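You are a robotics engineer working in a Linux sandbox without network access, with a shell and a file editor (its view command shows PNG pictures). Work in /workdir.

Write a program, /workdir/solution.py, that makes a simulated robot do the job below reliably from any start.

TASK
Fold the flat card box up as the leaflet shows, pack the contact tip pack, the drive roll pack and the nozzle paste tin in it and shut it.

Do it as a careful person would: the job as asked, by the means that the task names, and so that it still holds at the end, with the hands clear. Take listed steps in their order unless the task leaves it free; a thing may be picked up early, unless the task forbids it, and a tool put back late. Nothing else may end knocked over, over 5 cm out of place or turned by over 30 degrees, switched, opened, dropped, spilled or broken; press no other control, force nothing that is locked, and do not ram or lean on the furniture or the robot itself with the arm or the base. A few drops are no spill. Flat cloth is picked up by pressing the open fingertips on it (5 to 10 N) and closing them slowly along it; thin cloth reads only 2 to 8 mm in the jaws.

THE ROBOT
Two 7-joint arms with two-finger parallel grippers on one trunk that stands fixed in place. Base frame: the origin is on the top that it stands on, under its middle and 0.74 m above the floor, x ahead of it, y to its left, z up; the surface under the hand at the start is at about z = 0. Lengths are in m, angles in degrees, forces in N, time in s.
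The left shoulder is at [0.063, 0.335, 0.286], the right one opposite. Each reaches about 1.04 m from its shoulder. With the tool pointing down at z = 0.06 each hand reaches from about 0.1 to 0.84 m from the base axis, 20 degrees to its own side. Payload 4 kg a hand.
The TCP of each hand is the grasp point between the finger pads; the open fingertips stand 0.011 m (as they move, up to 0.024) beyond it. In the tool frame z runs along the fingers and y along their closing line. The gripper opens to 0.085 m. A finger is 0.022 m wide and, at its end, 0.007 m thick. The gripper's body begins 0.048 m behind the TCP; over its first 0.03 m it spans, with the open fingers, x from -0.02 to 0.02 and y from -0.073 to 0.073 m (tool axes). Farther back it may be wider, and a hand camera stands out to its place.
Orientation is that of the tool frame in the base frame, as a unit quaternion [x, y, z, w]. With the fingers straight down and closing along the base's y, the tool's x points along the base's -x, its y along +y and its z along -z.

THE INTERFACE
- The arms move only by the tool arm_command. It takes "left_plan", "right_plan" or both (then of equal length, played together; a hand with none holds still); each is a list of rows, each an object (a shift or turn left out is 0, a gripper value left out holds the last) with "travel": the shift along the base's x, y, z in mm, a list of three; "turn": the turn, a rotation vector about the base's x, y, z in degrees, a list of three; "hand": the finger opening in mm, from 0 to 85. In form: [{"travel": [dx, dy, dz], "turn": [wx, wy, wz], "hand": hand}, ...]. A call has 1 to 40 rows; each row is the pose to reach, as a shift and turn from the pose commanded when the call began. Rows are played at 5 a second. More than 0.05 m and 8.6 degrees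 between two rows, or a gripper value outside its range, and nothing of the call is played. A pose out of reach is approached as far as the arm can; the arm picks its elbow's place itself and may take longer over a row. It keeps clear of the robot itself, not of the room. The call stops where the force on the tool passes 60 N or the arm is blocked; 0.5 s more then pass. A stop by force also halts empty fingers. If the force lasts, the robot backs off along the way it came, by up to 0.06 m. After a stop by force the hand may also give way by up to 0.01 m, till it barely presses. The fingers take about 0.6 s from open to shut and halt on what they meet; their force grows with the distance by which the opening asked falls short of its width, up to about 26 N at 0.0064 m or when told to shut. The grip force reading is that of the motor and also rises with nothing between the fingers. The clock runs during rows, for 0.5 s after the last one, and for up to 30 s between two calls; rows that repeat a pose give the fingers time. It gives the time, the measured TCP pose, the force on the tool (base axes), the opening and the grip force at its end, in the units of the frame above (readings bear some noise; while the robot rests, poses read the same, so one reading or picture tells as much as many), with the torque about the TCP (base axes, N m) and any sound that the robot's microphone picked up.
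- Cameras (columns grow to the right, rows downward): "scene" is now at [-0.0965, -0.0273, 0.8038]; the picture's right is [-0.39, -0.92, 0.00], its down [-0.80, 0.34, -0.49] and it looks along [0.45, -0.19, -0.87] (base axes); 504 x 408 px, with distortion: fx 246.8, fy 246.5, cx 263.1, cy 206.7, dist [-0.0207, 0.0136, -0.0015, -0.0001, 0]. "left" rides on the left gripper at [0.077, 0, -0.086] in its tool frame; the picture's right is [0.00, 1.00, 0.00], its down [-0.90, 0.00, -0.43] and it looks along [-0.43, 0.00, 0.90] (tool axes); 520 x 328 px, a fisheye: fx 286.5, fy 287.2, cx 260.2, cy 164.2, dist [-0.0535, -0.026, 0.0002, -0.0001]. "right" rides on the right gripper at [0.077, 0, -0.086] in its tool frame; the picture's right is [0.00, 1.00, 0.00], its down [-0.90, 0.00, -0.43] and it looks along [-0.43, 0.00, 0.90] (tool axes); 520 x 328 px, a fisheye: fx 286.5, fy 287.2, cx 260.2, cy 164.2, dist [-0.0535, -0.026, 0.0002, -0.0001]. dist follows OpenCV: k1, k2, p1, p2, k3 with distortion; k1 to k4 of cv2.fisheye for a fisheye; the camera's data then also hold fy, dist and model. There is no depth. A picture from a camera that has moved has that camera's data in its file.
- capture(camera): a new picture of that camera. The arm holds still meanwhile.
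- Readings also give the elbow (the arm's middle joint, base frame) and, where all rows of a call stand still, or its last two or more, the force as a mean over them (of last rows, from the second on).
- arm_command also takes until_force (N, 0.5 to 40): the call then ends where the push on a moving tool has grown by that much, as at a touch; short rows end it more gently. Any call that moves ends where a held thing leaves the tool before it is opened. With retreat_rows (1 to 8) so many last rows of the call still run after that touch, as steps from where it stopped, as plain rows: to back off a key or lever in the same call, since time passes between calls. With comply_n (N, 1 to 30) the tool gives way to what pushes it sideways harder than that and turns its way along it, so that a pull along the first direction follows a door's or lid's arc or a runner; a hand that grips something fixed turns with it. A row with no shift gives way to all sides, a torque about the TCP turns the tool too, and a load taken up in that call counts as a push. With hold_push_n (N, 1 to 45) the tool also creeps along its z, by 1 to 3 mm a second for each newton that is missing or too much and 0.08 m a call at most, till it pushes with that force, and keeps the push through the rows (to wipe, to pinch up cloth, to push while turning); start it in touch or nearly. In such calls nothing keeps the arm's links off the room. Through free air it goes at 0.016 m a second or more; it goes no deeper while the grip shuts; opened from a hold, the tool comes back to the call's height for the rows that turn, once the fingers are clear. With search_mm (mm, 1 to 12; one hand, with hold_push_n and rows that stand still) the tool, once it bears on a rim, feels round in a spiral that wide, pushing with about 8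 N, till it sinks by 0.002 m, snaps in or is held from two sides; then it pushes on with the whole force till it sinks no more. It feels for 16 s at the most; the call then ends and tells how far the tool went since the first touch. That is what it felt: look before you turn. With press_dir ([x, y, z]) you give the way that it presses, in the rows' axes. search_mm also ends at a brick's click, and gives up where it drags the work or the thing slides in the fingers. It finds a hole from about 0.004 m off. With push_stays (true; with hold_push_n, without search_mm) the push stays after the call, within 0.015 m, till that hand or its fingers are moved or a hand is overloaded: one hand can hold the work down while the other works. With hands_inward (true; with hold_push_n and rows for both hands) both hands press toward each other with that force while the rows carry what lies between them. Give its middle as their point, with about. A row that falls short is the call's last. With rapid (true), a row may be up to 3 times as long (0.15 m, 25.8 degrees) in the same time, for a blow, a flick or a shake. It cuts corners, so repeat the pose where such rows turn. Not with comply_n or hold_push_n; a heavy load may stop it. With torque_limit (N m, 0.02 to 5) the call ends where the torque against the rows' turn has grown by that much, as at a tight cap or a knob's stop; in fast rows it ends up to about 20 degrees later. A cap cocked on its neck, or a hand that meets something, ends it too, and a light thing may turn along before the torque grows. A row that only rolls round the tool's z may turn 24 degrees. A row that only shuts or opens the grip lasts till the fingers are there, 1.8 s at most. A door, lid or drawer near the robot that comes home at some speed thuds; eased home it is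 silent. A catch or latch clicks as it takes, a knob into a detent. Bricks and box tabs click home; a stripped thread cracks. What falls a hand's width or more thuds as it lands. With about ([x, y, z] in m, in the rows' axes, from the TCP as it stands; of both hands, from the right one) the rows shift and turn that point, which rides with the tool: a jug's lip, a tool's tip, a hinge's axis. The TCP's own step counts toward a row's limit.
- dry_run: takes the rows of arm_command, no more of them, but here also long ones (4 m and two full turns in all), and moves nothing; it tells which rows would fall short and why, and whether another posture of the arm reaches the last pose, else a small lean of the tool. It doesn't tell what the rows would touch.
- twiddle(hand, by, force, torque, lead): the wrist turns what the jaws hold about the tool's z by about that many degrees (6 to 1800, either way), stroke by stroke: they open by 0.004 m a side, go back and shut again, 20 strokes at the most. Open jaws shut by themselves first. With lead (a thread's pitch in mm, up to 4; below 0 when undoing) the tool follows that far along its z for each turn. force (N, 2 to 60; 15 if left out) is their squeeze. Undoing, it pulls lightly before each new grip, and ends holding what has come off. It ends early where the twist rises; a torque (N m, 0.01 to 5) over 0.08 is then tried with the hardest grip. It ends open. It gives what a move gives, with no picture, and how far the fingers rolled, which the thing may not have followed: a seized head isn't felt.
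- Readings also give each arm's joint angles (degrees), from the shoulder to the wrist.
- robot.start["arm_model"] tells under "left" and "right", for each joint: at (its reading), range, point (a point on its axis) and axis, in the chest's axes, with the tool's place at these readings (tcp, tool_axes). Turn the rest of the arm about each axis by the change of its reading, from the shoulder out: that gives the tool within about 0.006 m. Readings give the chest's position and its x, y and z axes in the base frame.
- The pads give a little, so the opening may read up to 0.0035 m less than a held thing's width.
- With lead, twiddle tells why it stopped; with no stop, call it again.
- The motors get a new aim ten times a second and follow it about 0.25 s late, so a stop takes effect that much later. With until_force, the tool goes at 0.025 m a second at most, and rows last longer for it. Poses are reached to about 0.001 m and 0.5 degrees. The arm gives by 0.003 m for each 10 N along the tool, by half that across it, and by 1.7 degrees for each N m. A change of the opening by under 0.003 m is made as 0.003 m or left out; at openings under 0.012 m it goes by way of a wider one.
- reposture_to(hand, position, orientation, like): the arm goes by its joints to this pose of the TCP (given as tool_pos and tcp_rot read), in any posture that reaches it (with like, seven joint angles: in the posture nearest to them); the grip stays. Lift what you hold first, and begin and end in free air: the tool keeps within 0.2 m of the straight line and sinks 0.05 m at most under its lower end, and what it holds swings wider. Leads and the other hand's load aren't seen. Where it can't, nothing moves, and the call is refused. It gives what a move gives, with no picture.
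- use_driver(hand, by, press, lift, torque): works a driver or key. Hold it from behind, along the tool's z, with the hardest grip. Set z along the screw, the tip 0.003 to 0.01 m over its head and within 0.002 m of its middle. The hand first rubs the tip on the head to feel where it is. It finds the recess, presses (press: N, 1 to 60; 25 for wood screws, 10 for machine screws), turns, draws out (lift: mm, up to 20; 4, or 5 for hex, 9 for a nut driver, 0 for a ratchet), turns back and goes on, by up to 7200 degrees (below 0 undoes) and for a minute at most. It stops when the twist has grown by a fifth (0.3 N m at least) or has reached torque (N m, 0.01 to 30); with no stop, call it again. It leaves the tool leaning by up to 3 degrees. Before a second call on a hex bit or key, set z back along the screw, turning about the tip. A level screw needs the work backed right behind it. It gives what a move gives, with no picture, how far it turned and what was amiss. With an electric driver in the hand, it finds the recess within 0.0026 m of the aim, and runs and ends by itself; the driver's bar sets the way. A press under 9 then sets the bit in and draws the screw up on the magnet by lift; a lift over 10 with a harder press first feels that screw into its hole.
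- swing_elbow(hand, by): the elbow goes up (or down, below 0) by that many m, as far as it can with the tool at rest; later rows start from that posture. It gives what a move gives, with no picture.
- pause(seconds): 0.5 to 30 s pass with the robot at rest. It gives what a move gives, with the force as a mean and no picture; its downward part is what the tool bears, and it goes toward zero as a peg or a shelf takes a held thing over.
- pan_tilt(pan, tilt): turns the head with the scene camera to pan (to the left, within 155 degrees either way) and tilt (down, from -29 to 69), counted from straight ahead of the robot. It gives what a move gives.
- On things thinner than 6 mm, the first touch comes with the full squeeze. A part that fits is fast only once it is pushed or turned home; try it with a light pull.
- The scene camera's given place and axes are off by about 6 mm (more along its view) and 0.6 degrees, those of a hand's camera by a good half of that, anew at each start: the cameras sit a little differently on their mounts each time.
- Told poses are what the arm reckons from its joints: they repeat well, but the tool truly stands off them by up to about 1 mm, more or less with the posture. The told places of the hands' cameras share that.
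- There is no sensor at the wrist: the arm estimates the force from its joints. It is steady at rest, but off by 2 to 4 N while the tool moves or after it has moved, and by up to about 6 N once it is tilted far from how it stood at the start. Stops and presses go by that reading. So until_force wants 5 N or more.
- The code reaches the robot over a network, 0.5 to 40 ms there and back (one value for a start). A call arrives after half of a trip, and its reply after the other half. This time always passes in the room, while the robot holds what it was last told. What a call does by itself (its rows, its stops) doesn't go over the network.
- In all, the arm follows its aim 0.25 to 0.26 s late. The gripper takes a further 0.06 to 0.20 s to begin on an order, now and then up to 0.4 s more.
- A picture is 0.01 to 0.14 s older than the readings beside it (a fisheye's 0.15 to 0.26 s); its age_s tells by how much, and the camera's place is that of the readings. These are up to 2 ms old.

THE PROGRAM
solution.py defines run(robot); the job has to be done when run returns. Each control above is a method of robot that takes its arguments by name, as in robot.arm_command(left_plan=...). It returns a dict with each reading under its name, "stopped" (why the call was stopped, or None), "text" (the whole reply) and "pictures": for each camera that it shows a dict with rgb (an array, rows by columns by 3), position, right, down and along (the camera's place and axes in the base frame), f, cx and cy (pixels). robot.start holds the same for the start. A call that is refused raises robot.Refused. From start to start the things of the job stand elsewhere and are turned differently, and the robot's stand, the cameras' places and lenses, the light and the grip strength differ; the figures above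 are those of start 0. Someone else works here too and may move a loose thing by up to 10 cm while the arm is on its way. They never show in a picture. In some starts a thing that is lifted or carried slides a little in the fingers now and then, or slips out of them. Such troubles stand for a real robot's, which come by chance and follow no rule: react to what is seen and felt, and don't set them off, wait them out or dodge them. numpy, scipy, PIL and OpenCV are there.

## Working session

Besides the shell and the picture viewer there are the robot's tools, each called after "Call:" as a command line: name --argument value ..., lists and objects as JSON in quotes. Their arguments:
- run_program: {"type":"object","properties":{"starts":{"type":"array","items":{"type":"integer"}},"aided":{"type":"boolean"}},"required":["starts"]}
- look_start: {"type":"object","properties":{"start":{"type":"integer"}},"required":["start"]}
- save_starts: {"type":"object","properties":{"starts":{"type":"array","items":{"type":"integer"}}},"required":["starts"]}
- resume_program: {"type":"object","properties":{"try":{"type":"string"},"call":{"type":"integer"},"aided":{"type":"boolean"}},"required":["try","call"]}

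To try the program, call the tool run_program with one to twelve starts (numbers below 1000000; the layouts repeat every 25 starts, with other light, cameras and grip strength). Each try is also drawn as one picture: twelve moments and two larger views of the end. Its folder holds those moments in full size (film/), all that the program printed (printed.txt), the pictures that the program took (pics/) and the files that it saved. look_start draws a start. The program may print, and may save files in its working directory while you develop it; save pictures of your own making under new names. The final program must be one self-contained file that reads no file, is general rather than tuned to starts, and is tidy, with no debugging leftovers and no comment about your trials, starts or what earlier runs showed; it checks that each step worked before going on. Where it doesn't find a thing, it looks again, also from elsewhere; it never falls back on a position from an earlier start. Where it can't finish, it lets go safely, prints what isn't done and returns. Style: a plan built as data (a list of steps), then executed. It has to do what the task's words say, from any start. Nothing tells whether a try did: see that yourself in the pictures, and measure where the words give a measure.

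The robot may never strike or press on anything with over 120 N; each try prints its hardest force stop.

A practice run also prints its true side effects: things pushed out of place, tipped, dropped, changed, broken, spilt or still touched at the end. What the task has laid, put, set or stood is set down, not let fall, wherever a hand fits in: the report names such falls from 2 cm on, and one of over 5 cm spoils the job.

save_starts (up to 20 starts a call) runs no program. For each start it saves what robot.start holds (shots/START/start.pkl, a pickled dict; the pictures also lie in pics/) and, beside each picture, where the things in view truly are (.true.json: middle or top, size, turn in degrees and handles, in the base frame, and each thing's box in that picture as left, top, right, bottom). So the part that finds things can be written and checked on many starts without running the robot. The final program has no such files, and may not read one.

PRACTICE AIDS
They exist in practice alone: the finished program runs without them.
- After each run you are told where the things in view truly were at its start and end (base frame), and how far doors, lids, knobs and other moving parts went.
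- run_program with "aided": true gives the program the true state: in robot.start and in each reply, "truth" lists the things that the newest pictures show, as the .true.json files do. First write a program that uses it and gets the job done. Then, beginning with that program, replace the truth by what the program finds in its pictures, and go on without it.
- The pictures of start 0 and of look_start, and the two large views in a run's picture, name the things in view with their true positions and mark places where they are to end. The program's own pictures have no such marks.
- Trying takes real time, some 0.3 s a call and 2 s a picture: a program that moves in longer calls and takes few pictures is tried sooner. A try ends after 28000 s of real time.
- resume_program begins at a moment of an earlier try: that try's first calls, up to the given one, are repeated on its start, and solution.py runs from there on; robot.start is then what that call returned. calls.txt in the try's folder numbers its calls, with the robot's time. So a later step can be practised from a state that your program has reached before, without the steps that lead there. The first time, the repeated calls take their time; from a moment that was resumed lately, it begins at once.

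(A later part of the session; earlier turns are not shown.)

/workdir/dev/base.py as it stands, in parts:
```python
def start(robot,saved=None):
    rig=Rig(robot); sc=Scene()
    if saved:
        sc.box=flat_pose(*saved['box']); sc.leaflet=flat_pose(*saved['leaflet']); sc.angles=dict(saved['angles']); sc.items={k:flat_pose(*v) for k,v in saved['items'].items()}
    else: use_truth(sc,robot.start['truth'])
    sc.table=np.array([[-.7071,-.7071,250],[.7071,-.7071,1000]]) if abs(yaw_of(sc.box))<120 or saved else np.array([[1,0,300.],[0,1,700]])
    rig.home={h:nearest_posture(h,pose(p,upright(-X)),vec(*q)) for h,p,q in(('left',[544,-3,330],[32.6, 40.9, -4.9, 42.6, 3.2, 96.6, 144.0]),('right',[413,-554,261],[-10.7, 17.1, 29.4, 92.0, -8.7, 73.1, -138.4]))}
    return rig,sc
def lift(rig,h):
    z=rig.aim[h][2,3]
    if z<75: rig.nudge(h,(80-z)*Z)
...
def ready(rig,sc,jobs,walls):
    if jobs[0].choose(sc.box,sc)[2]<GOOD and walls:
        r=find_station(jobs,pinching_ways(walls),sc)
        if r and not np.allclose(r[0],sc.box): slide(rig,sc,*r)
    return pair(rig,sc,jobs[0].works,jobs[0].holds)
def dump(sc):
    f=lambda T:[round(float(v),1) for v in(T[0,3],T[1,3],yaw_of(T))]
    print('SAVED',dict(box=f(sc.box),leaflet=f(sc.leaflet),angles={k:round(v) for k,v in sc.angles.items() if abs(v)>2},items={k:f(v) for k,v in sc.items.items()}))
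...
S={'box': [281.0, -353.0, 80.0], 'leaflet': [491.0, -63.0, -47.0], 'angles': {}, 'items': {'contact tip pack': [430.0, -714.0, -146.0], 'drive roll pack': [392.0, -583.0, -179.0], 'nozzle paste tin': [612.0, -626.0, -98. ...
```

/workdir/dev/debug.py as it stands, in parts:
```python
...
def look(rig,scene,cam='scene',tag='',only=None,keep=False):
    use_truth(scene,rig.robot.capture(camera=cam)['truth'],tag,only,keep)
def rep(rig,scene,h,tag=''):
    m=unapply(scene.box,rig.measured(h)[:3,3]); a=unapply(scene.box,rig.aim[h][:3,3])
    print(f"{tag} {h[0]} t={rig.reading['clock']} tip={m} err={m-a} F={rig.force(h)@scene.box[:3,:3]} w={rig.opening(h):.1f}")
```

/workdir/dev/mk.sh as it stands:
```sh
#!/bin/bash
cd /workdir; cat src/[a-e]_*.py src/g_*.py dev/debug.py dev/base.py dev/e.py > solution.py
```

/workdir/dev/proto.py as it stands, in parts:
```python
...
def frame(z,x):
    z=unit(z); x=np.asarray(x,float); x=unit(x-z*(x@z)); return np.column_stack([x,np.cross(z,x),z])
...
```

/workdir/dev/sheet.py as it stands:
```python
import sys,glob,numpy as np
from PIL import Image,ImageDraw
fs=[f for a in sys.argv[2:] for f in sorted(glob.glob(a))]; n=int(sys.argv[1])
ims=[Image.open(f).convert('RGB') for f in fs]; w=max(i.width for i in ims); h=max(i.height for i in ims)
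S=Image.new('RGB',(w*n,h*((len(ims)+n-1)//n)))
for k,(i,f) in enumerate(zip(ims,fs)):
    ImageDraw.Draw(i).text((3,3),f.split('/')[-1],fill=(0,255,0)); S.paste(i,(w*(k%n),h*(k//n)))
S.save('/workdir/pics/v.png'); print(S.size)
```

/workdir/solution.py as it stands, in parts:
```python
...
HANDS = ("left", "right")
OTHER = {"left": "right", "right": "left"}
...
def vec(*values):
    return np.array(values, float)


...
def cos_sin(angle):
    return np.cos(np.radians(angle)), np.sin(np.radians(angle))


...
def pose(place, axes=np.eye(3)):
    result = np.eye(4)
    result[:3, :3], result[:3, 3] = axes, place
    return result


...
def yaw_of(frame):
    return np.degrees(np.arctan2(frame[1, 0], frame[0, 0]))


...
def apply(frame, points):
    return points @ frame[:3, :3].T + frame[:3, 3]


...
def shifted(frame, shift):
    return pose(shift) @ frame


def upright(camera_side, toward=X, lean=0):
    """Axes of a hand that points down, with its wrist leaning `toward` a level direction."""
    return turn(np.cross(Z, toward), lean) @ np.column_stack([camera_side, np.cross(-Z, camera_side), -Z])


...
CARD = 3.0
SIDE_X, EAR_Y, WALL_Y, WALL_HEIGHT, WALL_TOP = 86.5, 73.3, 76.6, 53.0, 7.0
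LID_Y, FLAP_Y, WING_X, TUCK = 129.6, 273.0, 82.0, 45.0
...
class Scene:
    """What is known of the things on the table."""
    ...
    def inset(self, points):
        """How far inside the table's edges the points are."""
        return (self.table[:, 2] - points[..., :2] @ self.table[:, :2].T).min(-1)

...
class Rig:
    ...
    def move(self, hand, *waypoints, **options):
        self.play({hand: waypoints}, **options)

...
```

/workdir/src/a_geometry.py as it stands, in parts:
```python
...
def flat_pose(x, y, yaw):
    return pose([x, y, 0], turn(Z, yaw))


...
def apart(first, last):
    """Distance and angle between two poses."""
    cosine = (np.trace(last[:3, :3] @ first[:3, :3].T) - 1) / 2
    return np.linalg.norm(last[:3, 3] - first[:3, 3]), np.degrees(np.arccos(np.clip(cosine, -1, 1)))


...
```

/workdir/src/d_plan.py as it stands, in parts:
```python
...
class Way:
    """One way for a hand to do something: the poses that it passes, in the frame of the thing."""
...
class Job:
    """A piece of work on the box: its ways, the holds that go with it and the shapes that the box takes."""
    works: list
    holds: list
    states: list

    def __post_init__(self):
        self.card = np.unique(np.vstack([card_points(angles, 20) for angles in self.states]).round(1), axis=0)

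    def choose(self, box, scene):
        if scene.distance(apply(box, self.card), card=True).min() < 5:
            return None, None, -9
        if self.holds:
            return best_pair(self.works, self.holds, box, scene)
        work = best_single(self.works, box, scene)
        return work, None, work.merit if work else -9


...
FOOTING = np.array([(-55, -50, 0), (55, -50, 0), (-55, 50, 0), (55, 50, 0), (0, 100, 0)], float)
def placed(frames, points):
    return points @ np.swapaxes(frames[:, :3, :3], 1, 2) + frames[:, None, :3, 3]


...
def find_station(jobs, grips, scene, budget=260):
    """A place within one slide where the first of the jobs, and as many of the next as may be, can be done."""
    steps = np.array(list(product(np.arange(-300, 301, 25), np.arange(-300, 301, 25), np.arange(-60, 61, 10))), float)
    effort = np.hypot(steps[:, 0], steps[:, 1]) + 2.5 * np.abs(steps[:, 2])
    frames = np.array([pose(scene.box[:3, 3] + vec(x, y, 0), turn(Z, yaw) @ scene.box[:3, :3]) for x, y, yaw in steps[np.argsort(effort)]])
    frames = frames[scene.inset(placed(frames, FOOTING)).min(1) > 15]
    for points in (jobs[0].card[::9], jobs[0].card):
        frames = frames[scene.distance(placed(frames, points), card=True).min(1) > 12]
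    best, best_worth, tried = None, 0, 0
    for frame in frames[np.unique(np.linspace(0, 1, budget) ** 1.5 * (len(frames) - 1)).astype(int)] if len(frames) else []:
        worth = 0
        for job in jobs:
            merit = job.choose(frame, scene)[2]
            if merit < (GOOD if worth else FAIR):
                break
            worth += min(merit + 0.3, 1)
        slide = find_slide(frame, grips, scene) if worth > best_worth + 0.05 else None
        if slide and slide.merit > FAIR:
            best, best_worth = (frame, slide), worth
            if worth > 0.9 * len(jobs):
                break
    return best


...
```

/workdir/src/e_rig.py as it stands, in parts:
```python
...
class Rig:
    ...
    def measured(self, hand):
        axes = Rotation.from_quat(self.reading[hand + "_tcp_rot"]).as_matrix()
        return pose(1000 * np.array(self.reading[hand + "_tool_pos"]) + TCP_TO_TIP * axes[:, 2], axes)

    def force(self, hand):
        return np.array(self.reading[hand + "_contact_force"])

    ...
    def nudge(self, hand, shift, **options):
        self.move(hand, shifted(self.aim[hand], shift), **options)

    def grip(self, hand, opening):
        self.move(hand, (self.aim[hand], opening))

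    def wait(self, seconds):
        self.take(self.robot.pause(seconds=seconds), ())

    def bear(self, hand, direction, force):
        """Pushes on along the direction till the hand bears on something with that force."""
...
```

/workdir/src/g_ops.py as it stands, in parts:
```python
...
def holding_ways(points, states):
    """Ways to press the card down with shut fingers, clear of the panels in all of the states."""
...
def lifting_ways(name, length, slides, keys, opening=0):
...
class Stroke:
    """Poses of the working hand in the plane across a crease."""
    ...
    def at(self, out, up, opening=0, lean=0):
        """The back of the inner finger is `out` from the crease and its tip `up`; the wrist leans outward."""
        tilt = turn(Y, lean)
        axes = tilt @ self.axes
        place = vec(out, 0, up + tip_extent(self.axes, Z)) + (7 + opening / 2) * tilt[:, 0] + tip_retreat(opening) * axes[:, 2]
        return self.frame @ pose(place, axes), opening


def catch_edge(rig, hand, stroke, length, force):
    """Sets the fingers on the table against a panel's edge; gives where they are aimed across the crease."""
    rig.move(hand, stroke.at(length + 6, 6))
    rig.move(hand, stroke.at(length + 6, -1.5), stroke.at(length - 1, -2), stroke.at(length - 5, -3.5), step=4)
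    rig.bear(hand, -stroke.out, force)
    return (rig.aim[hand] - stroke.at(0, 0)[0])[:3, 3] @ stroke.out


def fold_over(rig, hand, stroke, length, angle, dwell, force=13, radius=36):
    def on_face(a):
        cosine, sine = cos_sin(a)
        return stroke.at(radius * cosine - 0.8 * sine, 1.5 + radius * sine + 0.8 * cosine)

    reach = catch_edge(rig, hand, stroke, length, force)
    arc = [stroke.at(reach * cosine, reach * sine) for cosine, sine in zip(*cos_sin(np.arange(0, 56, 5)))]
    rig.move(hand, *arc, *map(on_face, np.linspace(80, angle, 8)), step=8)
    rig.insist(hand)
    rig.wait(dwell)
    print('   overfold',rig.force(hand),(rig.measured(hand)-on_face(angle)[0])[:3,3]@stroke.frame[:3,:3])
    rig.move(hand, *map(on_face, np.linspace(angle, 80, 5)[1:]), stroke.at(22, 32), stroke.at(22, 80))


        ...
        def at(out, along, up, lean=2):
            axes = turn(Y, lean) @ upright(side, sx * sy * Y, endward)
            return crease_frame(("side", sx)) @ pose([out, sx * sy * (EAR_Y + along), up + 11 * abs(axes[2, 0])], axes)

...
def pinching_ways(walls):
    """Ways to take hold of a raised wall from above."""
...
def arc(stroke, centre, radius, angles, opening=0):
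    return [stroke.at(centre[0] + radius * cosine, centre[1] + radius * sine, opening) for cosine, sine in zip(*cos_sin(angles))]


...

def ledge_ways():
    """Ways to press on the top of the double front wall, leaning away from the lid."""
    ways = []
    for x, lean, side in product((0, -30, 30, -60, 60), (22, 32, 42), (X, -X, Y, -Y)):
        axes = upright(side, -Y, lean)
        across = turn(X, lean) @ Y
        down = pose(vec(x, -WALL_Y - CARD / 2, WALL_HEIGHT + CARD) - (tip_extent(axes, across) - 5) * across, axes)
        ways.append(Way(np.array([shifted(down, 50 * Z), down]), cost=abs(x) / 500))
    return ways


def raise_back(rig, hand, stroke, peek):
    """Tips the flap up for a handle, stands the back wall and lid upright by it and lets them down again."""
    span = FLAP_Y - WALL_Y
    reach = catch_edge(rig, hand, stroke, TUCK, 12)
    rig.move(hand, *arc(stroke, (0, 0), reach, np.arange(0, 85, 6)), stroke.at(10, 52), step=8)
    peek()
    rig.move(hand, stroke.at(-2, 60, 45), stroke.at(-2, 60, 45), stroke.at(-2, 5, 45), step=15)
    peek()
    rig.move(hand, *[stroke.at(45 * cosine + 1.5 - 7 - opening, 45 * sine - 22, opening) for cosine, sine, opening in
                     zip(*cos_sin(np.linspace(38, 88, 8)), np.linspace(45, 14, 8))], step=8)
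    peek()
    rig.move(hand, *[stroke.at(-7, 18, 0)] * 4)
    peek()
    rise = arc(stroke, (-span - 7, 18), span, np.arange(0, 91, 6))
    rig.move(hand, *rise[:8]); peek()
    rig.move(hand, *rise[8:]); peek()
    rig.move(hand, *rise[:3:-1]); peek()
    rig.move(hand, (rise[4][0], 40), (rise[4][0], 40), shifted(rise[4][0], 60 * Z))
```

View /workdir/runs/039_start12/film.png

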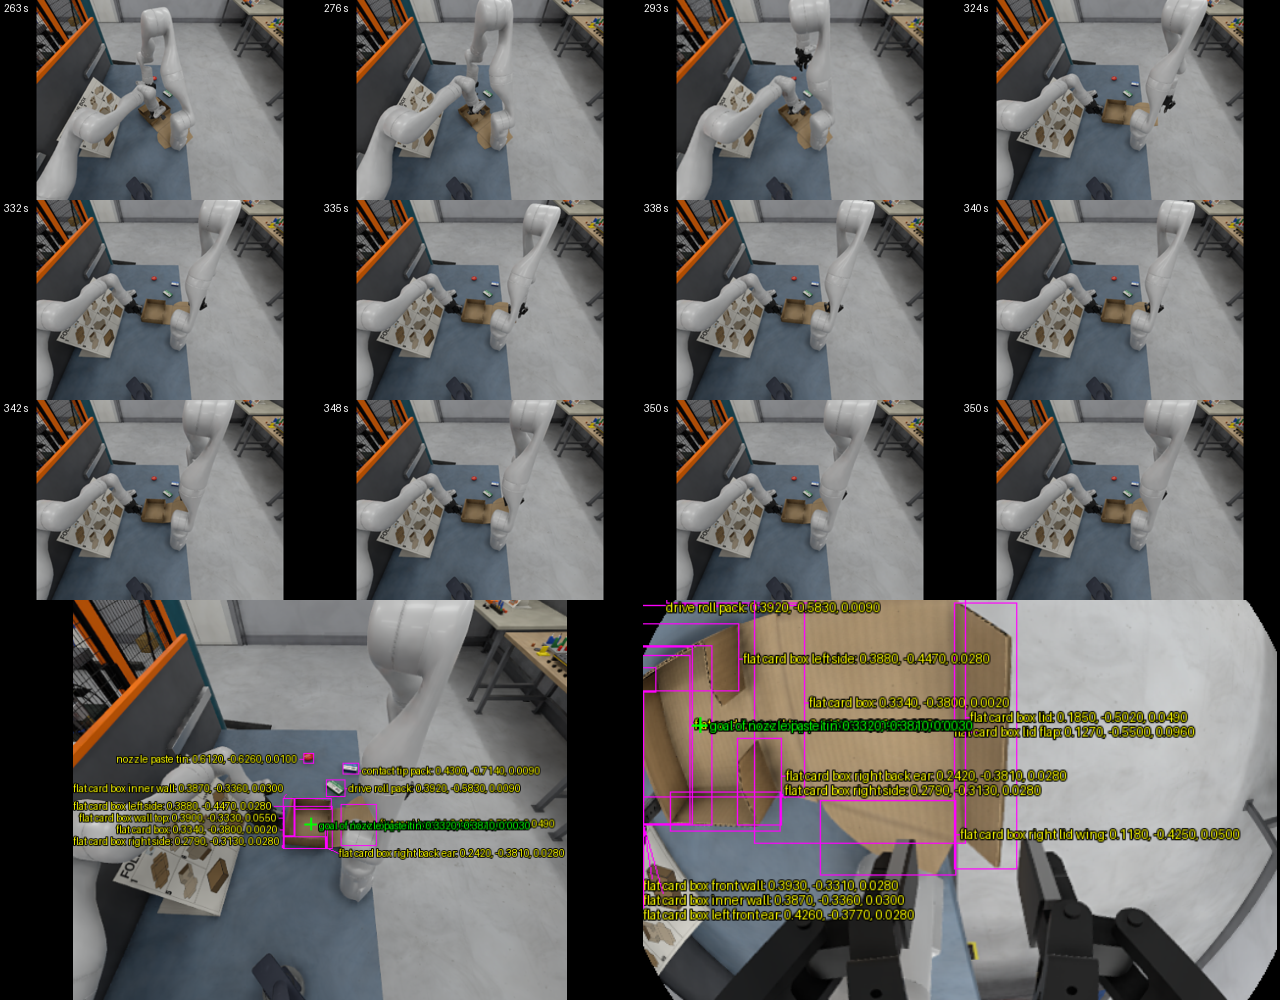

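```bash
cd /workdir; cat > dev/e.py <<'E'
TRAY={'front':90,'top':90,'inner':90,**{('side',s):90 for s in(1,-1)},**{('ear',s,t):90 for s in(1,-1) for t in(1,-1)}}
def run(robot):
    rig,sc=start(robot,S); sc.box=flat_pose(330,-382,128); sc.angles=dict(TRAY)
    look(rig,sc,'left'); look(rig,sc,'right'); rep(rig,sc,'left'); h='right'
    print(rig.reading['right_finger_force'],rig.reading['left_finger_force'],rig.reading['left_torque'])
    for o in (0,0,10,0,33,0,0):
        rig.grip(h,o); rep(rig,sc,h,str(o)); print(rig.reading['right_finger_force'])
    look(rig,sc,'right')
    rig.nudge('left',40*Z); rep(rig,sc,'left'); rig.wait(.5); look(rig,sc,'left')
E
dev/mk.sh
```

```text
(no output)
```

Call:
resume_program --try "runs/039_start12" --call 185 --aided true

```text
start 12: the program ran to its end; ended at 349 s after 14 calls; force stops 0; side effects: spares box front is still touched; spares box flap is still touched; picture: runs/040_start12/film.png
truly, at the start (base frame, m): flat card box middle [0.281, -0.35, 0.002], turned 39.0 degrees; contact tip pack middle [0.43, -0.714, 0.009], turned -146.0 degrees; flat card box inside top [0.28, -0.348, 0.003], turned 39.0 degrees; drive roll pack middle [0.392, -0.583, 0.009], turned -179.0 degrees; nozzle paste tin middle [0.612, -0.626, 0.01], turned -98.0 degrees; leaflet middle [0.491, -0.063, 0.133], turned -47.0 degrees; flat card box inner wall middle [0.383, -0.476, 0.002], turned to -0.0 degrees (shut 90.0, open 0.0); flat card box wall top middle [0.365, -0.453, 0.002], turned to -0.0 degrees (shut 90.0, open 0.0); flat card box front wall middle [0.346, -0.43, 0.002], turned to -0.0 degrees (shut 90.0, open 0.0); flat card box right front ear middle [0.434, -0.358, 0.002], turned to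 -0.0 degrees (shut 90.0, open 0.0); flat card box left front ear middle [0.258, -0.5, 0.002], turned to -0.0 degrees (shut 90.0, open 0.0); flat card box right side middle [0.369, -0.278, 0.002], turned to -0.0 degrees (shut 90.0, open 0.0); flat card box left side middle [0.193, -0.421, 0.002], turned to -0.0 degrees (shut 90.0, open 0.0); flat card box right back ear middle [0.305, -0.199, 0.002], turned to 0.0 degrees (shut 90.0, open 0.0)
truly, at the end (base frame, m): flat card box middle [0.343, -0.371, 0.023], turned 129.0 degrees; contact tip pack middle [0.43, -0.714, 0.009], turned -146.0 degrees; flat card box inside top [0.341, -0.373, 0.024], turned 129.0 degrees; drive roll pack middle [0.392, -0.583, 0.009], turned -179.0 degrees; nozzle paste tin middle [0.612, -0.626, 0.01], turned -98.0 degrees; flat card box lid flap middle [0.121, -0.551, 0.021], turned to 53.0 degrees (shut 90.0, open 0.0); flat card box wall top middle [0.392, -0.333, 0.089], turned to 80.6 degrees (shut 90.0, open 0.0); flat card box front wall middle [0.398, -0.327, 0.063], turned to 89.6 degrees (shut 90.0, open 0.0); flat card box inner wall middle [0.393, -0.332, 0.063], turned to 98.6 degrees (shut 90.0, open 0.0); flat card box lid middle [0.187, -0.497, 0.004], turned to 4.8 degrees (shut 90.0, open 0.0); flat card box right side middle [0.285, -0.308, 0.051], turned to 90.2 degrees (shut 90.0, open 0.0); flat card box right lid wing middle [0.12, -0.42, 0.007], turned to 0.9 degrees (shut 90.0, open 0.0); flat card box left lid wing middle [0.249, -0.578, 0.002], turned to 0.0 degrees (shut 90.0, open 0.0); flat card box right back ear middle [0.248, -0.375, 0.038], turned to 93.3 degrees (shut 90.0, open 0.0); flat card box left side middle [0.394, -0.442, 0.048], turned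 to 90.2 degrees (shut 90.0, open 0.0); flat card box back wall middle [0.263, -0.435, 0.007], turned to 4.9 degrees (shut 90.0, open 0.0)
truly, parts that move: flat card box inner wall turns from 90 (shut) to 0 (open) degrees: -0 at the start, -0 to 98.9 on the way, 98.6 at the end; flat card box wall top turns from 90 (shut) to 0 (open) degrees: -0 at the start, -0 to 80.6 on the way, 80.6 at the end; flat card box front wall turns from 90 (shut) to 0 (open) degrees: -0 at the start, -0 to 90.6 on the way, 89.6 at the end; flat card box right front ear turns from 90 (shut) to 0 (open) degrees: -0 at the start, -0 to 90 on the way, 89.6 at the end; flat card box left front ear turns from 90 (shut) to 0 (open) degrees: -0 at the start, -0 to -0 on the way, -0 at the end; flat card box right side turns from 90 (shut) to 0 (open) degrees: -0 at the start, -0 to 90.2 on the way, 90.2 at the end; flat card box left side turns from 90 (shut) to 0 (open) degrees: -0 at the start, -0 to 90.2 on the way, 90.2 at the end; flat card box right back ear turns from 90 (shut) to 0 (open) degrees: 0 at the start, 0 to 93.5 on the way, 93.3 at the end
  look  Lside=90 MOVED [-1.5 -5.2] 1 tilt 1 Rbear=93 Rside=90 flap=72 front=90 inner=99 lid=-4 top=80
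  look  Lside=90 MOVED [0. 0.] 0 tilt 1 Rbear=93 Rfear=90 Rside=90 flap=72 front=90 inner=99 lid=-4 top=80
 l t=339.5 tip=[ 58.5 -83.3  46.6] err=[0. 0. 0.] F=[ 1.5 -2.6  2. ] w=0.0
22.3 30.2 [0.09, -0.14, 0.08]
0 r t=340.4 tip=[  7.5 279.9  21.7] err=[0. 0. 0.] F=[-2.4  2.5  5.3] w=30.4
22.8
0 r t=341.1 tip=[  7.5 279.9  21.7] err=[0. 0. 0.] F=[-2.3  2.5  5.2] w=30.4
22.7
10 r t=341.9 tip=[  7.5 279.9  21.7] err=[0. 0. 0.] F=[-2.3  2.5  5.2] w=30.4
23.1
0 r t=342.6 tip=[  7.5 279.9  21.6] err=[ 0.   0.  -0.1] F=[-2.3  2.5  5.2] w=30.4
22.4
33 r t=343.8 tip=[  8.2 279.9  21.4] err=[ 0.7 -0.  -0.3] F=[-1.8  1.8  3.6] w=36.3
0.0
0 r t=345.2 tip=[  8.  280.1  21.5] err=[ 0.5  0.2 -0.2] F=[-0.5  1.3  3.9] w=30.9
22.1
0 r t=345.9 tip=[  8.  280.1  21.5] err=[ 0.5  0.2 -0.2] F=[-0.4  1.2  3.8] w=30.9
22.1
  look  Lside=90 Rbear=93 Rfear=90 Rside=90 flap=71 front=90 inner=99 lid=-3 top=81
   ! stopped in row 2 (right hand): the held thing left the tool; the commanded pose is now the measured one
 l t=347.9 tip=[ 58.6 -83.8  86.5] err=[ 0.  -0.5 -0.1] F=[ 0.2 -0.  -0.4] w=0.0
  look  Lside=90 MOVED [  2.  -11.9] 0 tilt 10 Rbear=93 Rfear=90 Rside=90 flap=53 front=90 inner=99 lid=5 top=81
```

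```bash
cd /workdir; ls runs/040_start12/pics/*.png; python3 dev/sheet.py 2 $(ls runs/040_start12/pics/*.png | tail -4)
```

```text
runs/040_start12/pics/222_scene.png
runs/040_start12/pics/223_left.png
runs/040_start12/pics/224_right.png
runs/040_start12/pics/232_right.png
runs/040_start12/pics/236_left.png
(1040, 656)
```

View /workdir/pics/v.png

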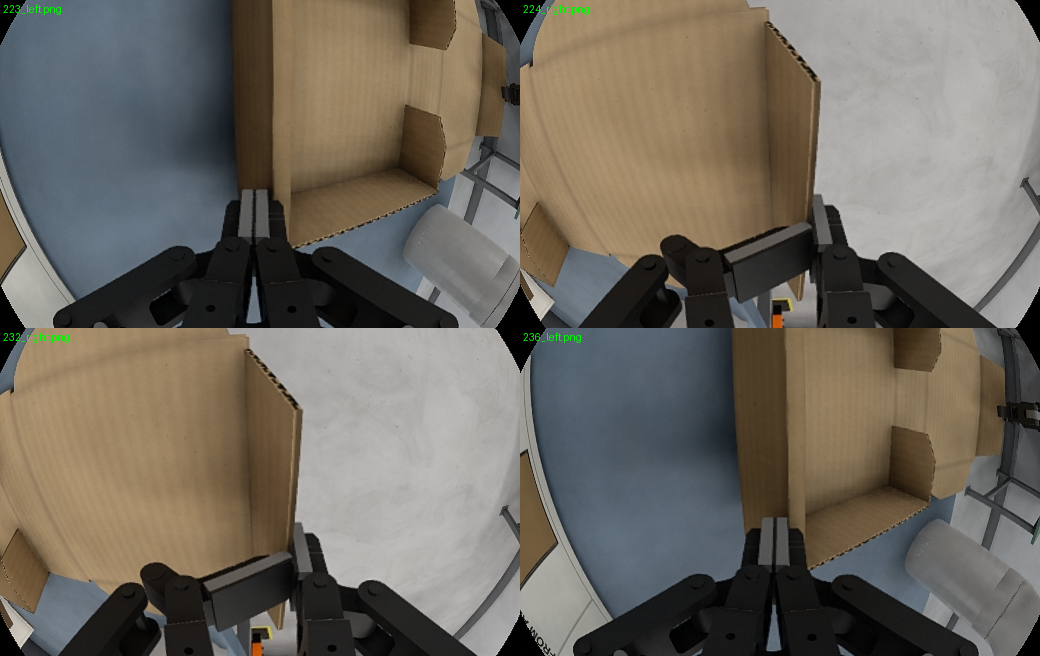

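```bash
cd /workdir
python3 - <<'E'
s=open('src/g_ops.py').read()
i=s.index('def ledge_ways')
s=s[:i]+'''def ledge_ways():
    """Ways to rest the fingertips on the top of the double front wall, clear of the lid."""
    ways = []
    for x, lean, side in product((0, -30, 30, -55, 55), (8, 14), (Y, -Y)):
        down = pose(vec(x, -WALL_Y - 5.5, WALL_HEIGHT + CARD - 0.8), upright(side, -Y, lean))
        ways.append(Way(np.array([shifted(down, 50 * Z), down]), cost=abs(x) / 500))
    return ways


def raise_back(rig, hand, stroke, peek):
    """Tips the flap up for a handle, stands the back wall and lid upright by it and lets them down again."""
    span = FLAP_Y - WALL_Y
    reach = catch_edge(rig, hand, stroke, TUCK, 12)
    rig.move(hand, *arc(stroke, (0, 0), reach, np.arange(0, 85, 6)), stroke.at(30, 36), stroke.at(56, 30), stroke.at(56, 75), step=8)
    peek()
    rig.move(hand, stroke.at(-14, 75, 60), stroke.at(-14, 75, 60), stroke.at(-14, 12, 60), step=15)
    peek()
    rig.move(hand, *[stroke.at(back, 45 * sine - 15, 45 * cosine + 1.5 - 7 - back) for cosine, sine, back in
                     zip(*cos_sin(np.linspace(37, 82, 8)), np.linspace(-14, -11, 8))], stroke.at(-11, 20, 12), step=8)
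    peek()
    rig.move(hand, *[stroke.at(-7, 20, 0)] * 4)
    peek()
    rise = [point[0] for point in arc(stroke, (-span - 7, 20), span, np.arange(0, 91, 6))]
    rig.move(hand, *rise[:8]); peek()
    rig.move(hand, *rise[8:]); peek()
    rig.move(hand, *rise[:3:-1]); peek()
    rig.move(hand, (rise[4], 60), (rise[4], 60), shifted(rise[4], 60 * Z))
'''
open('src/g_ops.py','w').write(s)
s=open('src/d_plan.py').read()
s=s.replace('''    states: list

''','''    states: list
    footing: np.ndarray = field(default_factory=lambda: FOOTING)

''').replace('''card=True).min() < 5:
            return None''','''card=True).min() < 5 or scene.inset(apply(box, self.footing)).min() < 0:
            return None''')
s=s.replace("frames = frames[scene.inset(placed(frames, FOOTING)).min(1) > 15]","frames = frames[scene.inset(placed(frames, np.vstack([FOOTING, jobs[0].footing]))).min(1) > 15]")
open('src/d_plan.py','w').write(s)
E
cat >> dev/base.py <<'E'
TRAY={'front':90,'top':90,'inner':90,**{('side',s):90 for s in(1,-1)},**{('ear',s,t):90 for s in(1,-1) for t in(1,-1)}}
LIDFOOT=np.array([(-70,150,0),(70,150,0),(-70,275,0),(70,275,0)],float)
WALLS=[('side',1),('side',-1),'front']
def back_job():
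    A=dict(TRAY); span=FLAP_Y-WALL_Y
    st=[{**A,'back':b,'flap':90-b} for b in(0,30,60,90)]+[A]
    keys=[(0,20)]+[(span*(np.cos(a)-1),20+span*np.sin(a)) for a in np.radians([30,60,90])]
    return Job(lifting_ways('flap',45,(0,-25,25),keys,45),holding_ways(list(product((-25,0,25),(-25,0,25))),st),st,LIDFOOT)
def lid_jobs():
    A={**TRAY,'flap':40}; pts=list(product((-50,-25,0,25,50),(160,195,230))); jobs=[]
    for n,L,sl in((('wing',1),45,(15,0,30)),(('wing',-1),45,(-15,0,-30)),('flap',45,(0,-25,25))):
        st=[{**A,n:a} for a in(0,45,90,125,160)]
        jobs.append((n,Job(lifting_ways(n,L,sl,[(10,30),(-22,18),(30,80)]),holding_ways(pts,st),st,LIDFOOT))); A[n]=95
    return jobs
E
cat > dev/e.py <<'E'
def run(robot):
    rig,sc=start(robot,S); sc.box=flat_pose(330,-382,88); sc.angles=dict(TRAY)
    for h in HANDS: lift(rig,h)
    look(rig,sc,'scene')
    w=ready(rig,sc,[back_job()]+[j for _,j in lid_jobs()],WALLS)
    def peek(): rep(rig,sc,w.hand); look(rig,sc,OTHER[w.hand],keep=True,only=['back','lid','flap'])
    peek(); rep(rig,sc,OTHER[w.hand])
    raise_back(rig,w.hand,Stroke(w,sc.box),peek); rig.wait(.5); peek(); look(rig,sc,w.hand); dump(sc)
E
dev/mk.sh; python3 - <<'E'
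import runpy,numpy as np
G=runpy.run_path('/workdir/solution.py'); globals().update(G)
sc=Scene(box=flat_pose(330,-382,88),leaflet=flat_pose(*S['leaflet']),angles=dict(TRAY),items={k:flat_pose(*v) for k,v in S['items'].items()},table=np.array([[-.7071,-.7071,250],[.7071,-.7071,1000]]))
jobs=[back_job()]+[j for _,j in lid_jobs()]
import time;t=time.time()
print([j.choose(sc.box,sc)[2] for j in jobs])
r=find_station(jobs,pinching_ways(WALLS),sc); print(r and (r[0][:2,3],yaw_of(r[0]),[j.choose(r[0],sc)[2] for j in jobs]),time.time()-t)
E
```

```text
[-9, -9, -9, -9]
(array([ 430., -357.]), np.float64(78.0), [np.float64(0.5776469534126479), np.float64(0.9133436037813423), np.float64(0.7480172661403279), np.float64(0.673644953988976)]) 2.3586103916168213
```

Call:
resume_program --try "runs/038_start12" --call 147 --aided true

```text
start 12: the program ran to its end; ended at 354 s after 47 calls; force stops 0; side effects: spares box is still touched; picture: runs/041_start12/film.png
truly, at the start (base frame, m): flat card box middle [0.281, -0.35, 0.002], turned 39.0 degrees; contact tip pack middle [0.43, -0.714, 0.009], turned -146.0 degrees; flat card box inside top [0.28, -0.348, 0.003], turned 39.0 degrees; drive roll pack middle [0.392, -0.583, 0.009], turned -179.0 degrees; nozzle paste tin middle [0.612, -0.626, 0.01], turned -98.0 degrees; leaflet middle [0.491, -0.063, 0.133], turned -47.0 degrees; flat card box inner wall middle [0.383, -0.476, 0.002], turned to -0.0 degrees (shut 90.0, open 0.0); flat card box wall top middle [0.365, -0.453, 0.002], turned to -0.0 degrees (shut 90.0, open 0.0); flat card box front wall middle [0.346, -0.43, 0.002], turned to -0.0 degrees (shut 90.0, open 0.0); flat card box right front ear middle [0.434, -0.358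, 0.002], turned to -0.0 degrees (shut 90.0, open 0.0); flat card box left front ear middle [0.258, -0.5, 0.002], turned to -0.0 degrees (shut 90.0, open 0.0); flat card box right side middle [0.369, -0.278, 0.002], turned to -0.0 degrees (shut 90.0, open 0.0); flat card box left side middle [0.193, -0.421, 0.002], turned to -0.0 degrees (shut 90.0, open 0.0); flat card box right back ear middle [0.305, -0.199, 0.002], turned to 0.0 degrees (shut 90.0, open 0.0)
truly, at the end (base frame, m): flat card box middle [0.44, -0.357, 0.002], turned 78.0 degrees; contact tip pack middle [0.43, -0.714, 0.009], turned -146.0 degrees; flat card box inside top [0.438, -0.356, 0.003], turned 78.0 degrees; drive roll pack middle [0.392, -0.583, 0.009], turned -179.0 degrees; nozzle paste tin middle [0.612, -0.626, 0.01], turned -98.0 degrees; flat card box inner wall middle [0.508, -0.372, 0.03], turned to 98.8 degrees (shut 90.0, open 0.0); flat card box front wall middle [0.515, -0.373, 0.028], turned to 89.6 degrees (shut 90.0, open 0.0); flat card box wall top middle [0.512, -0.373, 0.055], turned to 80.4 degrees (shut 90.0, open 0.0); flat card box left side middle [0.421, -0.441, 0.028], turned to 90.2 degrees (shut 90.0, open 0.0); flat card box left back ear middle [0.357, -0.397, 0.028], turned to 92.1 degrees (shut 90.0, open 0.0); flat card box right side middle [0.458, -0.272, 0.028], turned to 90.2 degrees (shut 90.0, open 0.0); flat card box right back ear middle [0.382, -0.286, 0.028], turned to 93.3 degrees (shut 90.0, open 0.0); flat card box back wall middle [0.339, -0.335, 0.002], turned to 0.0 degrees (shut 90.0, open 0.0); flat card box lid flap middle [0.153, -0.294, 0.009], turned to 18.9 degrees (shut 90.0, open 0.0); flat card box lid middle [0.243, -0.314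, 0.002], turned to -0.0 degrees (shut 90.0, open 0.0); flat card box right lid wing middle [0.262, -0.213, 0.002], turned to 0.1 degrees (shut 90.0, open 0.0)
truly, parts that move: flat card box inner wall turns from 90 (shut) to 0 (open) degrees: -0 at the start, -0 to 100.1 on the way, 98.8 at the end; flat card box wall top turns from 90 (shut) to 0 (open) degrees: -0 at the start, -0 to 80.4 on the way, 80.4 at the end; flat card box front wall turns from 90 (shut) to 0 (open) degrees: -0 at the start, -0 to 89.7 on the way, 89.6 at the end; flat card box right front ear turns from 90 (shut) to 0 (open) degrees: -0 at the start, -0 to -0 on the way, -0 at the end; flat card box left front ear turns from 90 (shut) to 0 (open) degrees: -0 at the start, -0 to 89.6 on the way, 89.6 at the end; flat card box right side turns from 90 (shut) to 0 (open) degrees: -0 at the start, -0 to 90.2 on the way, 90.2 at the end; flat card box left side turns from 90 (shut) to 0 (open) degrees: -0 at the start, -0 to 90.2 on the way, 90.2 at the end; flat card box right back ear turns from 90 (shut) to 0 (open) degrees: 0 at the start, 0 to 93.5 on the way, 93.3 at the end
  look  Lbear=92 Lside=90 MOVED [3.  1.1] 0 tilt 0 Rbear=94 Rside=90 front=90 inner=99 top=80
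slide right 0.92 [ 28.5 -99.1   0. ] -10
  look slid Lbear=92 Lside=90 Rbear=93 Rside=90 front=90 inner=99 top=80
pair 0.67 left [ 25. 332.   3.] [-0.4  0.  -0.9] hold [-25.  -25.    5.3] [ 0.   0.2 -1. ]
 l t=325.1 tip=[ 24.9 332.2  80.2] err=[-0.1  0.2  0.2] F=[-0.4  0.  -1.7] w=0.0
  look  
 r t=325.1 tip=[-24.9 -24.8   4.5] err=[0.1 0.2 9.9] F=[-0.4  5.6 24.2] w=0.0
 l t=336.9 tip=[ 25.  335.6  80.1] err=[-0.  -0.4  0.6] F=[ 1.4  0.7 -1.4] w=0.0
  look  MOVED [ -0.4 -12.4] 0 tilt 0 flap=19
 l t=339.3 tip=[ 22.8 296.3  11.6] err=[-0.2  0.3 -0.3] F=[-0.2  1.2 -1.2] w=60.5
  look  MOVED [ -0.4 -12.4] 0 tilt 0 flap=19
 l t=342.1 tip=[ 25.3 275.1  25.2] err=[0.1 0.1 0.4] F=[-0.2 -0.1 -1.4] w=11.5
  look  MOVED [ -0.6 -11.4] 0 tilt 0 flap=19
 l t=343.4 tip=[ 25.2 272.6  24.4] err=[ 0.2 -0.4 -0.1] F=[ 0.7 -0.5 -1.9] w=0.0
  look  MOVED [ -0.6 -11.4] 0 tilt 0 flap=19
 l t=345.6 tip=[ 25.3 222.2 156.1] err=[ 0.3 -0.4  0.2] F=[-0.3  0.6 -2. ] w=0.0
  look  MOVED [ -0.6 -11.4] 0 tilt 0 flap=19
 l t=347.8 tip=[ 25.2  77.2 220.5] err=[ 0.2  0.6 -0.4] F=[-0.4 -0.3 -0.4] w=0.0
  look  MOVED [ -0.6 -11.4] 0 tilt 0
 l t=350.9 tip=[ 25.2 256.4 104.1] err=[ 0.2  0.4 -0.3] F=[ 0.2 -0.5 -0.9] w=0.0
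  look  MOVED [ -0.6 -11.4] 0 tilt 0 flap=19
 l t=354.1 tip=[ 25.6 256.1 164.4] err=[0.6 0.  0. ] F=[ 0.4 -0.5 -1.4] w=59.6
  look  MOVED [ -0.6 -11.4] 0 tilt 0 flap=19
  look  Lbear=92 Lside=90 MOVED [ -0.6 -11.4] 0 tilt 0 Rbear=93 Rside=90 flap=19 front=90 inner=99 top=80
SAVED {'box': [440.0, -357.0, 78.0], 'leaflet': [491.0, -63.0, -47.0], 'angles': {'front': 90, 'top': 80, 'inner': 99, ('side', 1): 90, ('side', -1): 90, ('ear', 1, 1): 93, ('ear', 1, -1): 90, ('ear', -1, 1): 92, ('ear', -1, -1): 90, 'flap': 19}, 'items': {'contact tip pack': [430.0, -714.0, -146.0], 'drive roll pack': [392.0, -583.0, -179.0], 'nozzle paste tin': [612.0, -626.0, -98.0]}}
```

```bash
cd /workdir; python3 - <<'E'
s=open('src/g_ops.py').read()
a=s.index('def catch_edge'); b=s.index('def fold_over')
s=s[:a]+'''def catch_edge(rig, hand, stroke, length, force):
    """Sets the fingers against a panel's edge and moves the stroke to where they feel it; gives the radius to aim at."""
    rig.move(hand, stroke.at(length + 6, 6))
    rig.move(hand, stroke.at(length + 6, -1.5), stroke.at(length - 1, -2), stroke.at(length - 5, -3.5), step=4)
    give = rig.bear(hand, -stroke.out, force)
    off = (rig.measured(hand) - stroke.at(length, 0)[0])[:3, 3] @ stroke.out
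    print('   catch off',round(off,1),'give',round(give,1),rig.force(hand)@stroke.frame[:3,:3])
    stroke.frame = shifted(stroke.frame, off * stroke.out)
    return length - give


'''+s[b:]
s=s.replace("catch_edge(rig, hand, stroke, TUCK, 12)","catch_edge(rig, hand, stroke, TUCK, 10)")
open('src/g_ops.py','w').write(s)
E
grep -n "" runs/041_start12/calls.txt | sed -n '168,182p'
cat > dev/e.py <<'E'
def stroke_of(rig,sc,h,name,L,slides,*at):
    c=[Stroke(w,sc.box) for w in lifting_ways(name,L,slides,[])]
    st=min(c,key=lambda s:sum(apart(s.at(*at)[0],rig.aim[h]))); print(apart(st.at(*at)[0],rig.aim[h])); return st
def run(robot):
    rig,sc=start(robot,S); sc.box=flat_pose(428,-354,78); sc.angles=dict(TRAY); h='left'
    rig.bear('right',-Z,30); look(rig,sc,'right')
    def peek(): rep(rig,sc,h); look(rig,sc,'right',keep=True,only=['back','lid','flap'])
    raise_back(rig,h,stroke_of(rig,sc,h,'flap',45,(0,-25,25),52,80),peek); rig.wait(.5); peek(); look(rig,sc,h); dump(sc)
E
dev/mk.sh
```

```text
168:168 324.4 s arm_command
169:169 325.1 s arm_command
170:170 325.2 s capture
171:171 325.2 s capture
172:172 326.4 s arm_command
173:173 328.1 s arm_command
174:174 329.1 s arm_command
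175:175 329.8 s arm_command
176:176 330.5 s arm_command
177:177 336.9 s arm_command
178:178 336.9 s capture
179:179 339.3 s arm_command
180:180 339.3 s capture
181:181 342.1 s arm_command
182:182 342.1 s capture
```

Call:
resume_program --try "runs/041_start12" --call 171 --aided true

```text
start 12: the program ran to its end; ended at 353 s after 23 calls; force stops 0; side effects: spares box is still touched; picture: runs/042_start12/film.png
truly, at the start (base frame, m): flat card box middle [0.281, -0.35, 0.002], turned 39.0 degrees; contact tip pack middle [0.43, -0.714, 0.009], turned -146.0 degrees; flat card box inside top [0.28, -0.348, 0.003], turned 39.0 degrees; drive roll pack middle [0.392, -0.583, 0.009], turned -179.0 degrees; nozzle paste tin middle [0.612, -0.626, 0.01], turned -98.0 degrees; leaflet middle [0.491, -0.063, 0.133], turned -47.0 degrees; flat card box inner wall middle [0.383, -0.476, 0.002], turned to -0.0 degrees (shut 90.0, open 0.0); flat card box wall top middle [0.365, -0.453, 0.002], turned to -0.0 degrees (shut 90.0, open 0.0); flat card box front wall middle [0.346, -0.43, 0.002], turned to -0.0 degrees (shut 90.0, open 0.0); flat card box right front ear middle [0.434, -0.358, 0.002], turned to -0.0 degrees (shut 90.0, open 0.0); flat card box left front ear middle [0.258, -0.5, 0.002], turned to -0.0 degrees (shut 90.0, open 0.0); flat card box right side middle [0.369, -0.278, 0.002], turned to -0.0 degrees (shut 90.0, open 0.0); flat card box left side middle [0.193, -0.421, 0.002], turned to -0.0 degrees (shut 90.0, open 0.0); flat card box right back ear middle [0.305, -0.199, 0.002], turned to 0.0 degrees (shut 90.0, open 0.0)
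truly, at the end (base frame, m): flat card box middle [0.455, -0.362, 0.002], turned 77.0 degrees; contact tip pack middle [0.43, -0.714, 0.009], turned -146.0 degrees; flat card box inside top [0.453, -0.362, 0.003], turned 77.0 degrees; drive roll pack middle [0.392, -0.583, 0.009], turned -179.0 degrees; nozzle paste tin middle [0.612, -0.626, 0.01], turned -98.0 degrees; flat card box inner wall middle [0.523, -0.377, 0.03], turned to 98.8 degrees (shut 90.0, open 0.0); flat card box left side middle [0.436, -0.446, 0.028], turned to 90.2 degrees (shut 90.0, open 0.0); flat card box front wall middle [0.53, -0.379, 0.028], turned to 89.6 degrees (shut 90.0, open 0.0); flat card box wall top middle [0.527, -0.378, 0.055], turned to 80.4 degrees (shut 90.0, open 0.0); flat card box left back ear middle [0.372, -0.402, 0.028], turned to 91.7 degrees (shut 90.0, open 0.0); flat card box right side middle [0.474, -0.278, 0.028], turned to 90.2 degrees (shut 90.0, open 0.0); flat card box right back ear middle [0.397, -0.291, 0.028], turned to 92.9 degrees (shut 90.0, open 0.0); flat card box back wall middle [0.354, -0.34, 0.002], turned to 0.2 degrees (shut 90.0, open 0.0); flat card box lid flap middle [0.169, -0.298, 0.009], turned to 20.0 degrees (shut 90.0, open 0.0); flat card box lid middle [0.259, -0.318, 0.002], turned to -0.2 degrees (shut 90.0, open 0.0); flat card box right lid wing middle [0.278, -0.218, 0.002], turned to 0.5 degrees (shut 90.0, open 0.0)
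truly, parts that move: flat card box inner wall turns from 90 (shut) to 0 (open) degrees: -0 at the start, -0 to 100.1 on the way, 98.8 at the end; flat card box wall top turns from 90 (shut) to 0 (open) degrees: -0 at the start, -0 to 80.4 on the way, 80.4 at the end; flat card box front wall turns from 90 (shut) to 0 (open) degrees: -0 at the start, -0 to 89.7 on the way, 89.6 at the end; flat card box right front ear turns from 90 (shut) to 0 (open) degrees: -0 at the start, -0 to -0 on the way, -0 at the end; flat card box left front ear turns from 90 (shut) to 0 (open) degrees: -0 at the start, -0 to -0 on the way, -0 at the end; flat card box right side turns from 90 (shut) to 0 (open) degrees: -0 at the start, -0 to 90.2 on the way, 90.2 at the end; flat card box left side turns from 90 (shut) to 0 (open) degrees: -0 at the start, -0 to 90.2 on the way, 90.2 at the end; flat card box right back ear turns from 90 (shut) to 0 (open) degrees: 0 at the start, 0 to 93.5 on the way, 92.9 at the end
  look  Lbear=92 Lside=90 Rbear=93 Rside=90 front=90 inner=99 top=80
(np.float64(4.218496709991436), np.float64(0.223015060774053))
   catch off -1.9 give 7.9 [ 9.  -4.5  9.1]
 l t=336.2 tip=[ 24.7 333.9  79.6] err=[-0.3 -0.2  0.1] F=[ 1.2 -0.8 -0.8] w=0.0
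  look  MOVED [ -0.6 -11.4] 0 tilt 0 flap=16
 l t=338.6 tip=[ 23.2 293.6  11.5] err=[ 0.2 -0.5 -0.4] F=[ 0.3 -1.3 -1.6] w=60.5
  look  MOVED [ -0.6 -11.4] 0 tilt 0 flap=16
 l t=341.4 tip=[ 24.7 290.6  29.6] err=[-0.4 17.5  4.9] F=[ 4.9 19.7 10.2] w=14.1
  look  MOVED [ -0.6 -11.4] 0 tilt 0 flap=35
 l t=342.8 tip=[ 25.2 270.7  24.2] err=[ 0.2 -0.4 -0.3] F=[ 0.4 -1.1 -1.6] w=0.0
  look  MOVED [ -2.4 -27.1] -1 tilt 0 flap=20
 l t=345.0 tip=[ 25.9 221.  156.1] err=[0.9 0.3 0.2] F=[ 1.4  1.3 -0.5] w=0.0
  look  MOVED [ -2.4 -27.1] -1 tilt 0 flap=20
 l t=347.3 tip=[ 25.5  74.2 220.2] err=[ 0.5 -0.5 -0.7] F=[ 1.5 -0.3 -1.8] w=0.0
  look  MOVED [ -2.4 -27.1] -1 tilt 0 flap=20
 l t=350.3 tip=[ 25.7 254.3 103.8] err=[ 0.7  0.2 -0.6] F=[-0.7 -0.2 -1.3] w=0.0
  look  MOVED [ -2.4 -27.1] -1 tilt 0 flap=20
 l t=353.1 tip=[ 25.7 254.  164.1] err=[ 0.7 -0.1 -0.3] F=[ 1.4 -1.3 -1. ] w=60.1
  look  MOVED [ -2.4 -27.1] -1 tilt 0 flap=20
  look  Lbear=92 Lside=90 MOVED [ -2.4 -27.1] -1 tilt 0 Rbear=93 Rside=90 flap=20 front=90 inner=99 top=80
SAVED {'box': [455.0, -362.0, 77.0], 'leaflet': [491.0, -63.0, -47.0], 'angles': {'front': 90, 'top': 80, 'inner': 99, ('side', 1): 90, ('side', -1): 90, ('ear', 1, 1): 93, ('ear', 1, -1): 90, ('ear', -1, 1): 92, ('ear', -1, -1): 90, 'flap': 20}, 'items': {'contact tip pack': [430.0, -714.0, -146.0], 'drive roll pack': [392.0, -583.0, -179.0], 'nozzle paste tin': [612.0, -626.0, -98.0]}}
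```

```bash
cd /workdir; ls -la contact.txt; cat dev/fitk.py; ls runs/042_start12; python3 dev/sheet.py 3 $(ls runs/042_start12/pics/*right.png | head -6)
```

```text
import json,glob,sys,numpy as np,runpy
from scipy.optimize import nnls
G={}; exec(''.join(open(f).read() for f in sorted(glob.glob('/workdir/src/[ab]_*.py'))),G); globals().update({k:v for k,v in G.items() if not k.startswith('__')})
def jac(h,q):
    P=forward(h,np.vstack([q,q+np.eye(7)*.01]))[0]; s=np.radians(.01)
    return np.array([np.r_[(p[:3,3]-P[0][:3,3])/1000,Rotation.from_matrix(p[:3,:3]@P[0][:3,:3].T).as_rotvec()]/s for p in P[1:]]).T
A=[];b=[];seen=set();FF=[];JJ=[]
for f in sys.argv[1:]:
  for l in open(f):
    d=json.loads(l); F=np.array(d['F']); aim=np.array(d['aim']); m=np.array(d['m'])
    key=(d['h'],tuple(aim[:3,3].round(1)))
    if np.linalg.norm(F)<6 or d['stop'] or key in seen: continue
    seen.add(key); J=jac(d['h'],np.array(d['q'])); T=np.array(d['T'])+np.cross(-m[:3,2]*.024,F)
    tau=J.T@np.r_[F,T]; A.append(J[:3]*tau*1000); b.append(m[:3,3]-aim[:3,3]); FF.append(F); JJ.append(J)
A=np.array(A);b=np.array(b); x,_=nnls(A.reshape(-1,7),b.ravel()); print(len(A),'K',(1/np.maximum(x,1e-6)).round(),'rms',(A@x-b).std(0).round(2),'raw',np.sqrt((b**2).mean(0)).round(2))
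g=np.array([[1,1,1,1,0,0,0],[0,0,0,0,1,1,1]]).T; y,_=nnls(A.reshape(-1,7)@g,b.ravel()); print('two groups',1/y,(A@g@y-b).std(0).round(2))
calls.txt
film
film.png
pics
printed.txt
solution.py
(1560, 656)ls: cannot access 'contact.txt': No such file or directory
```

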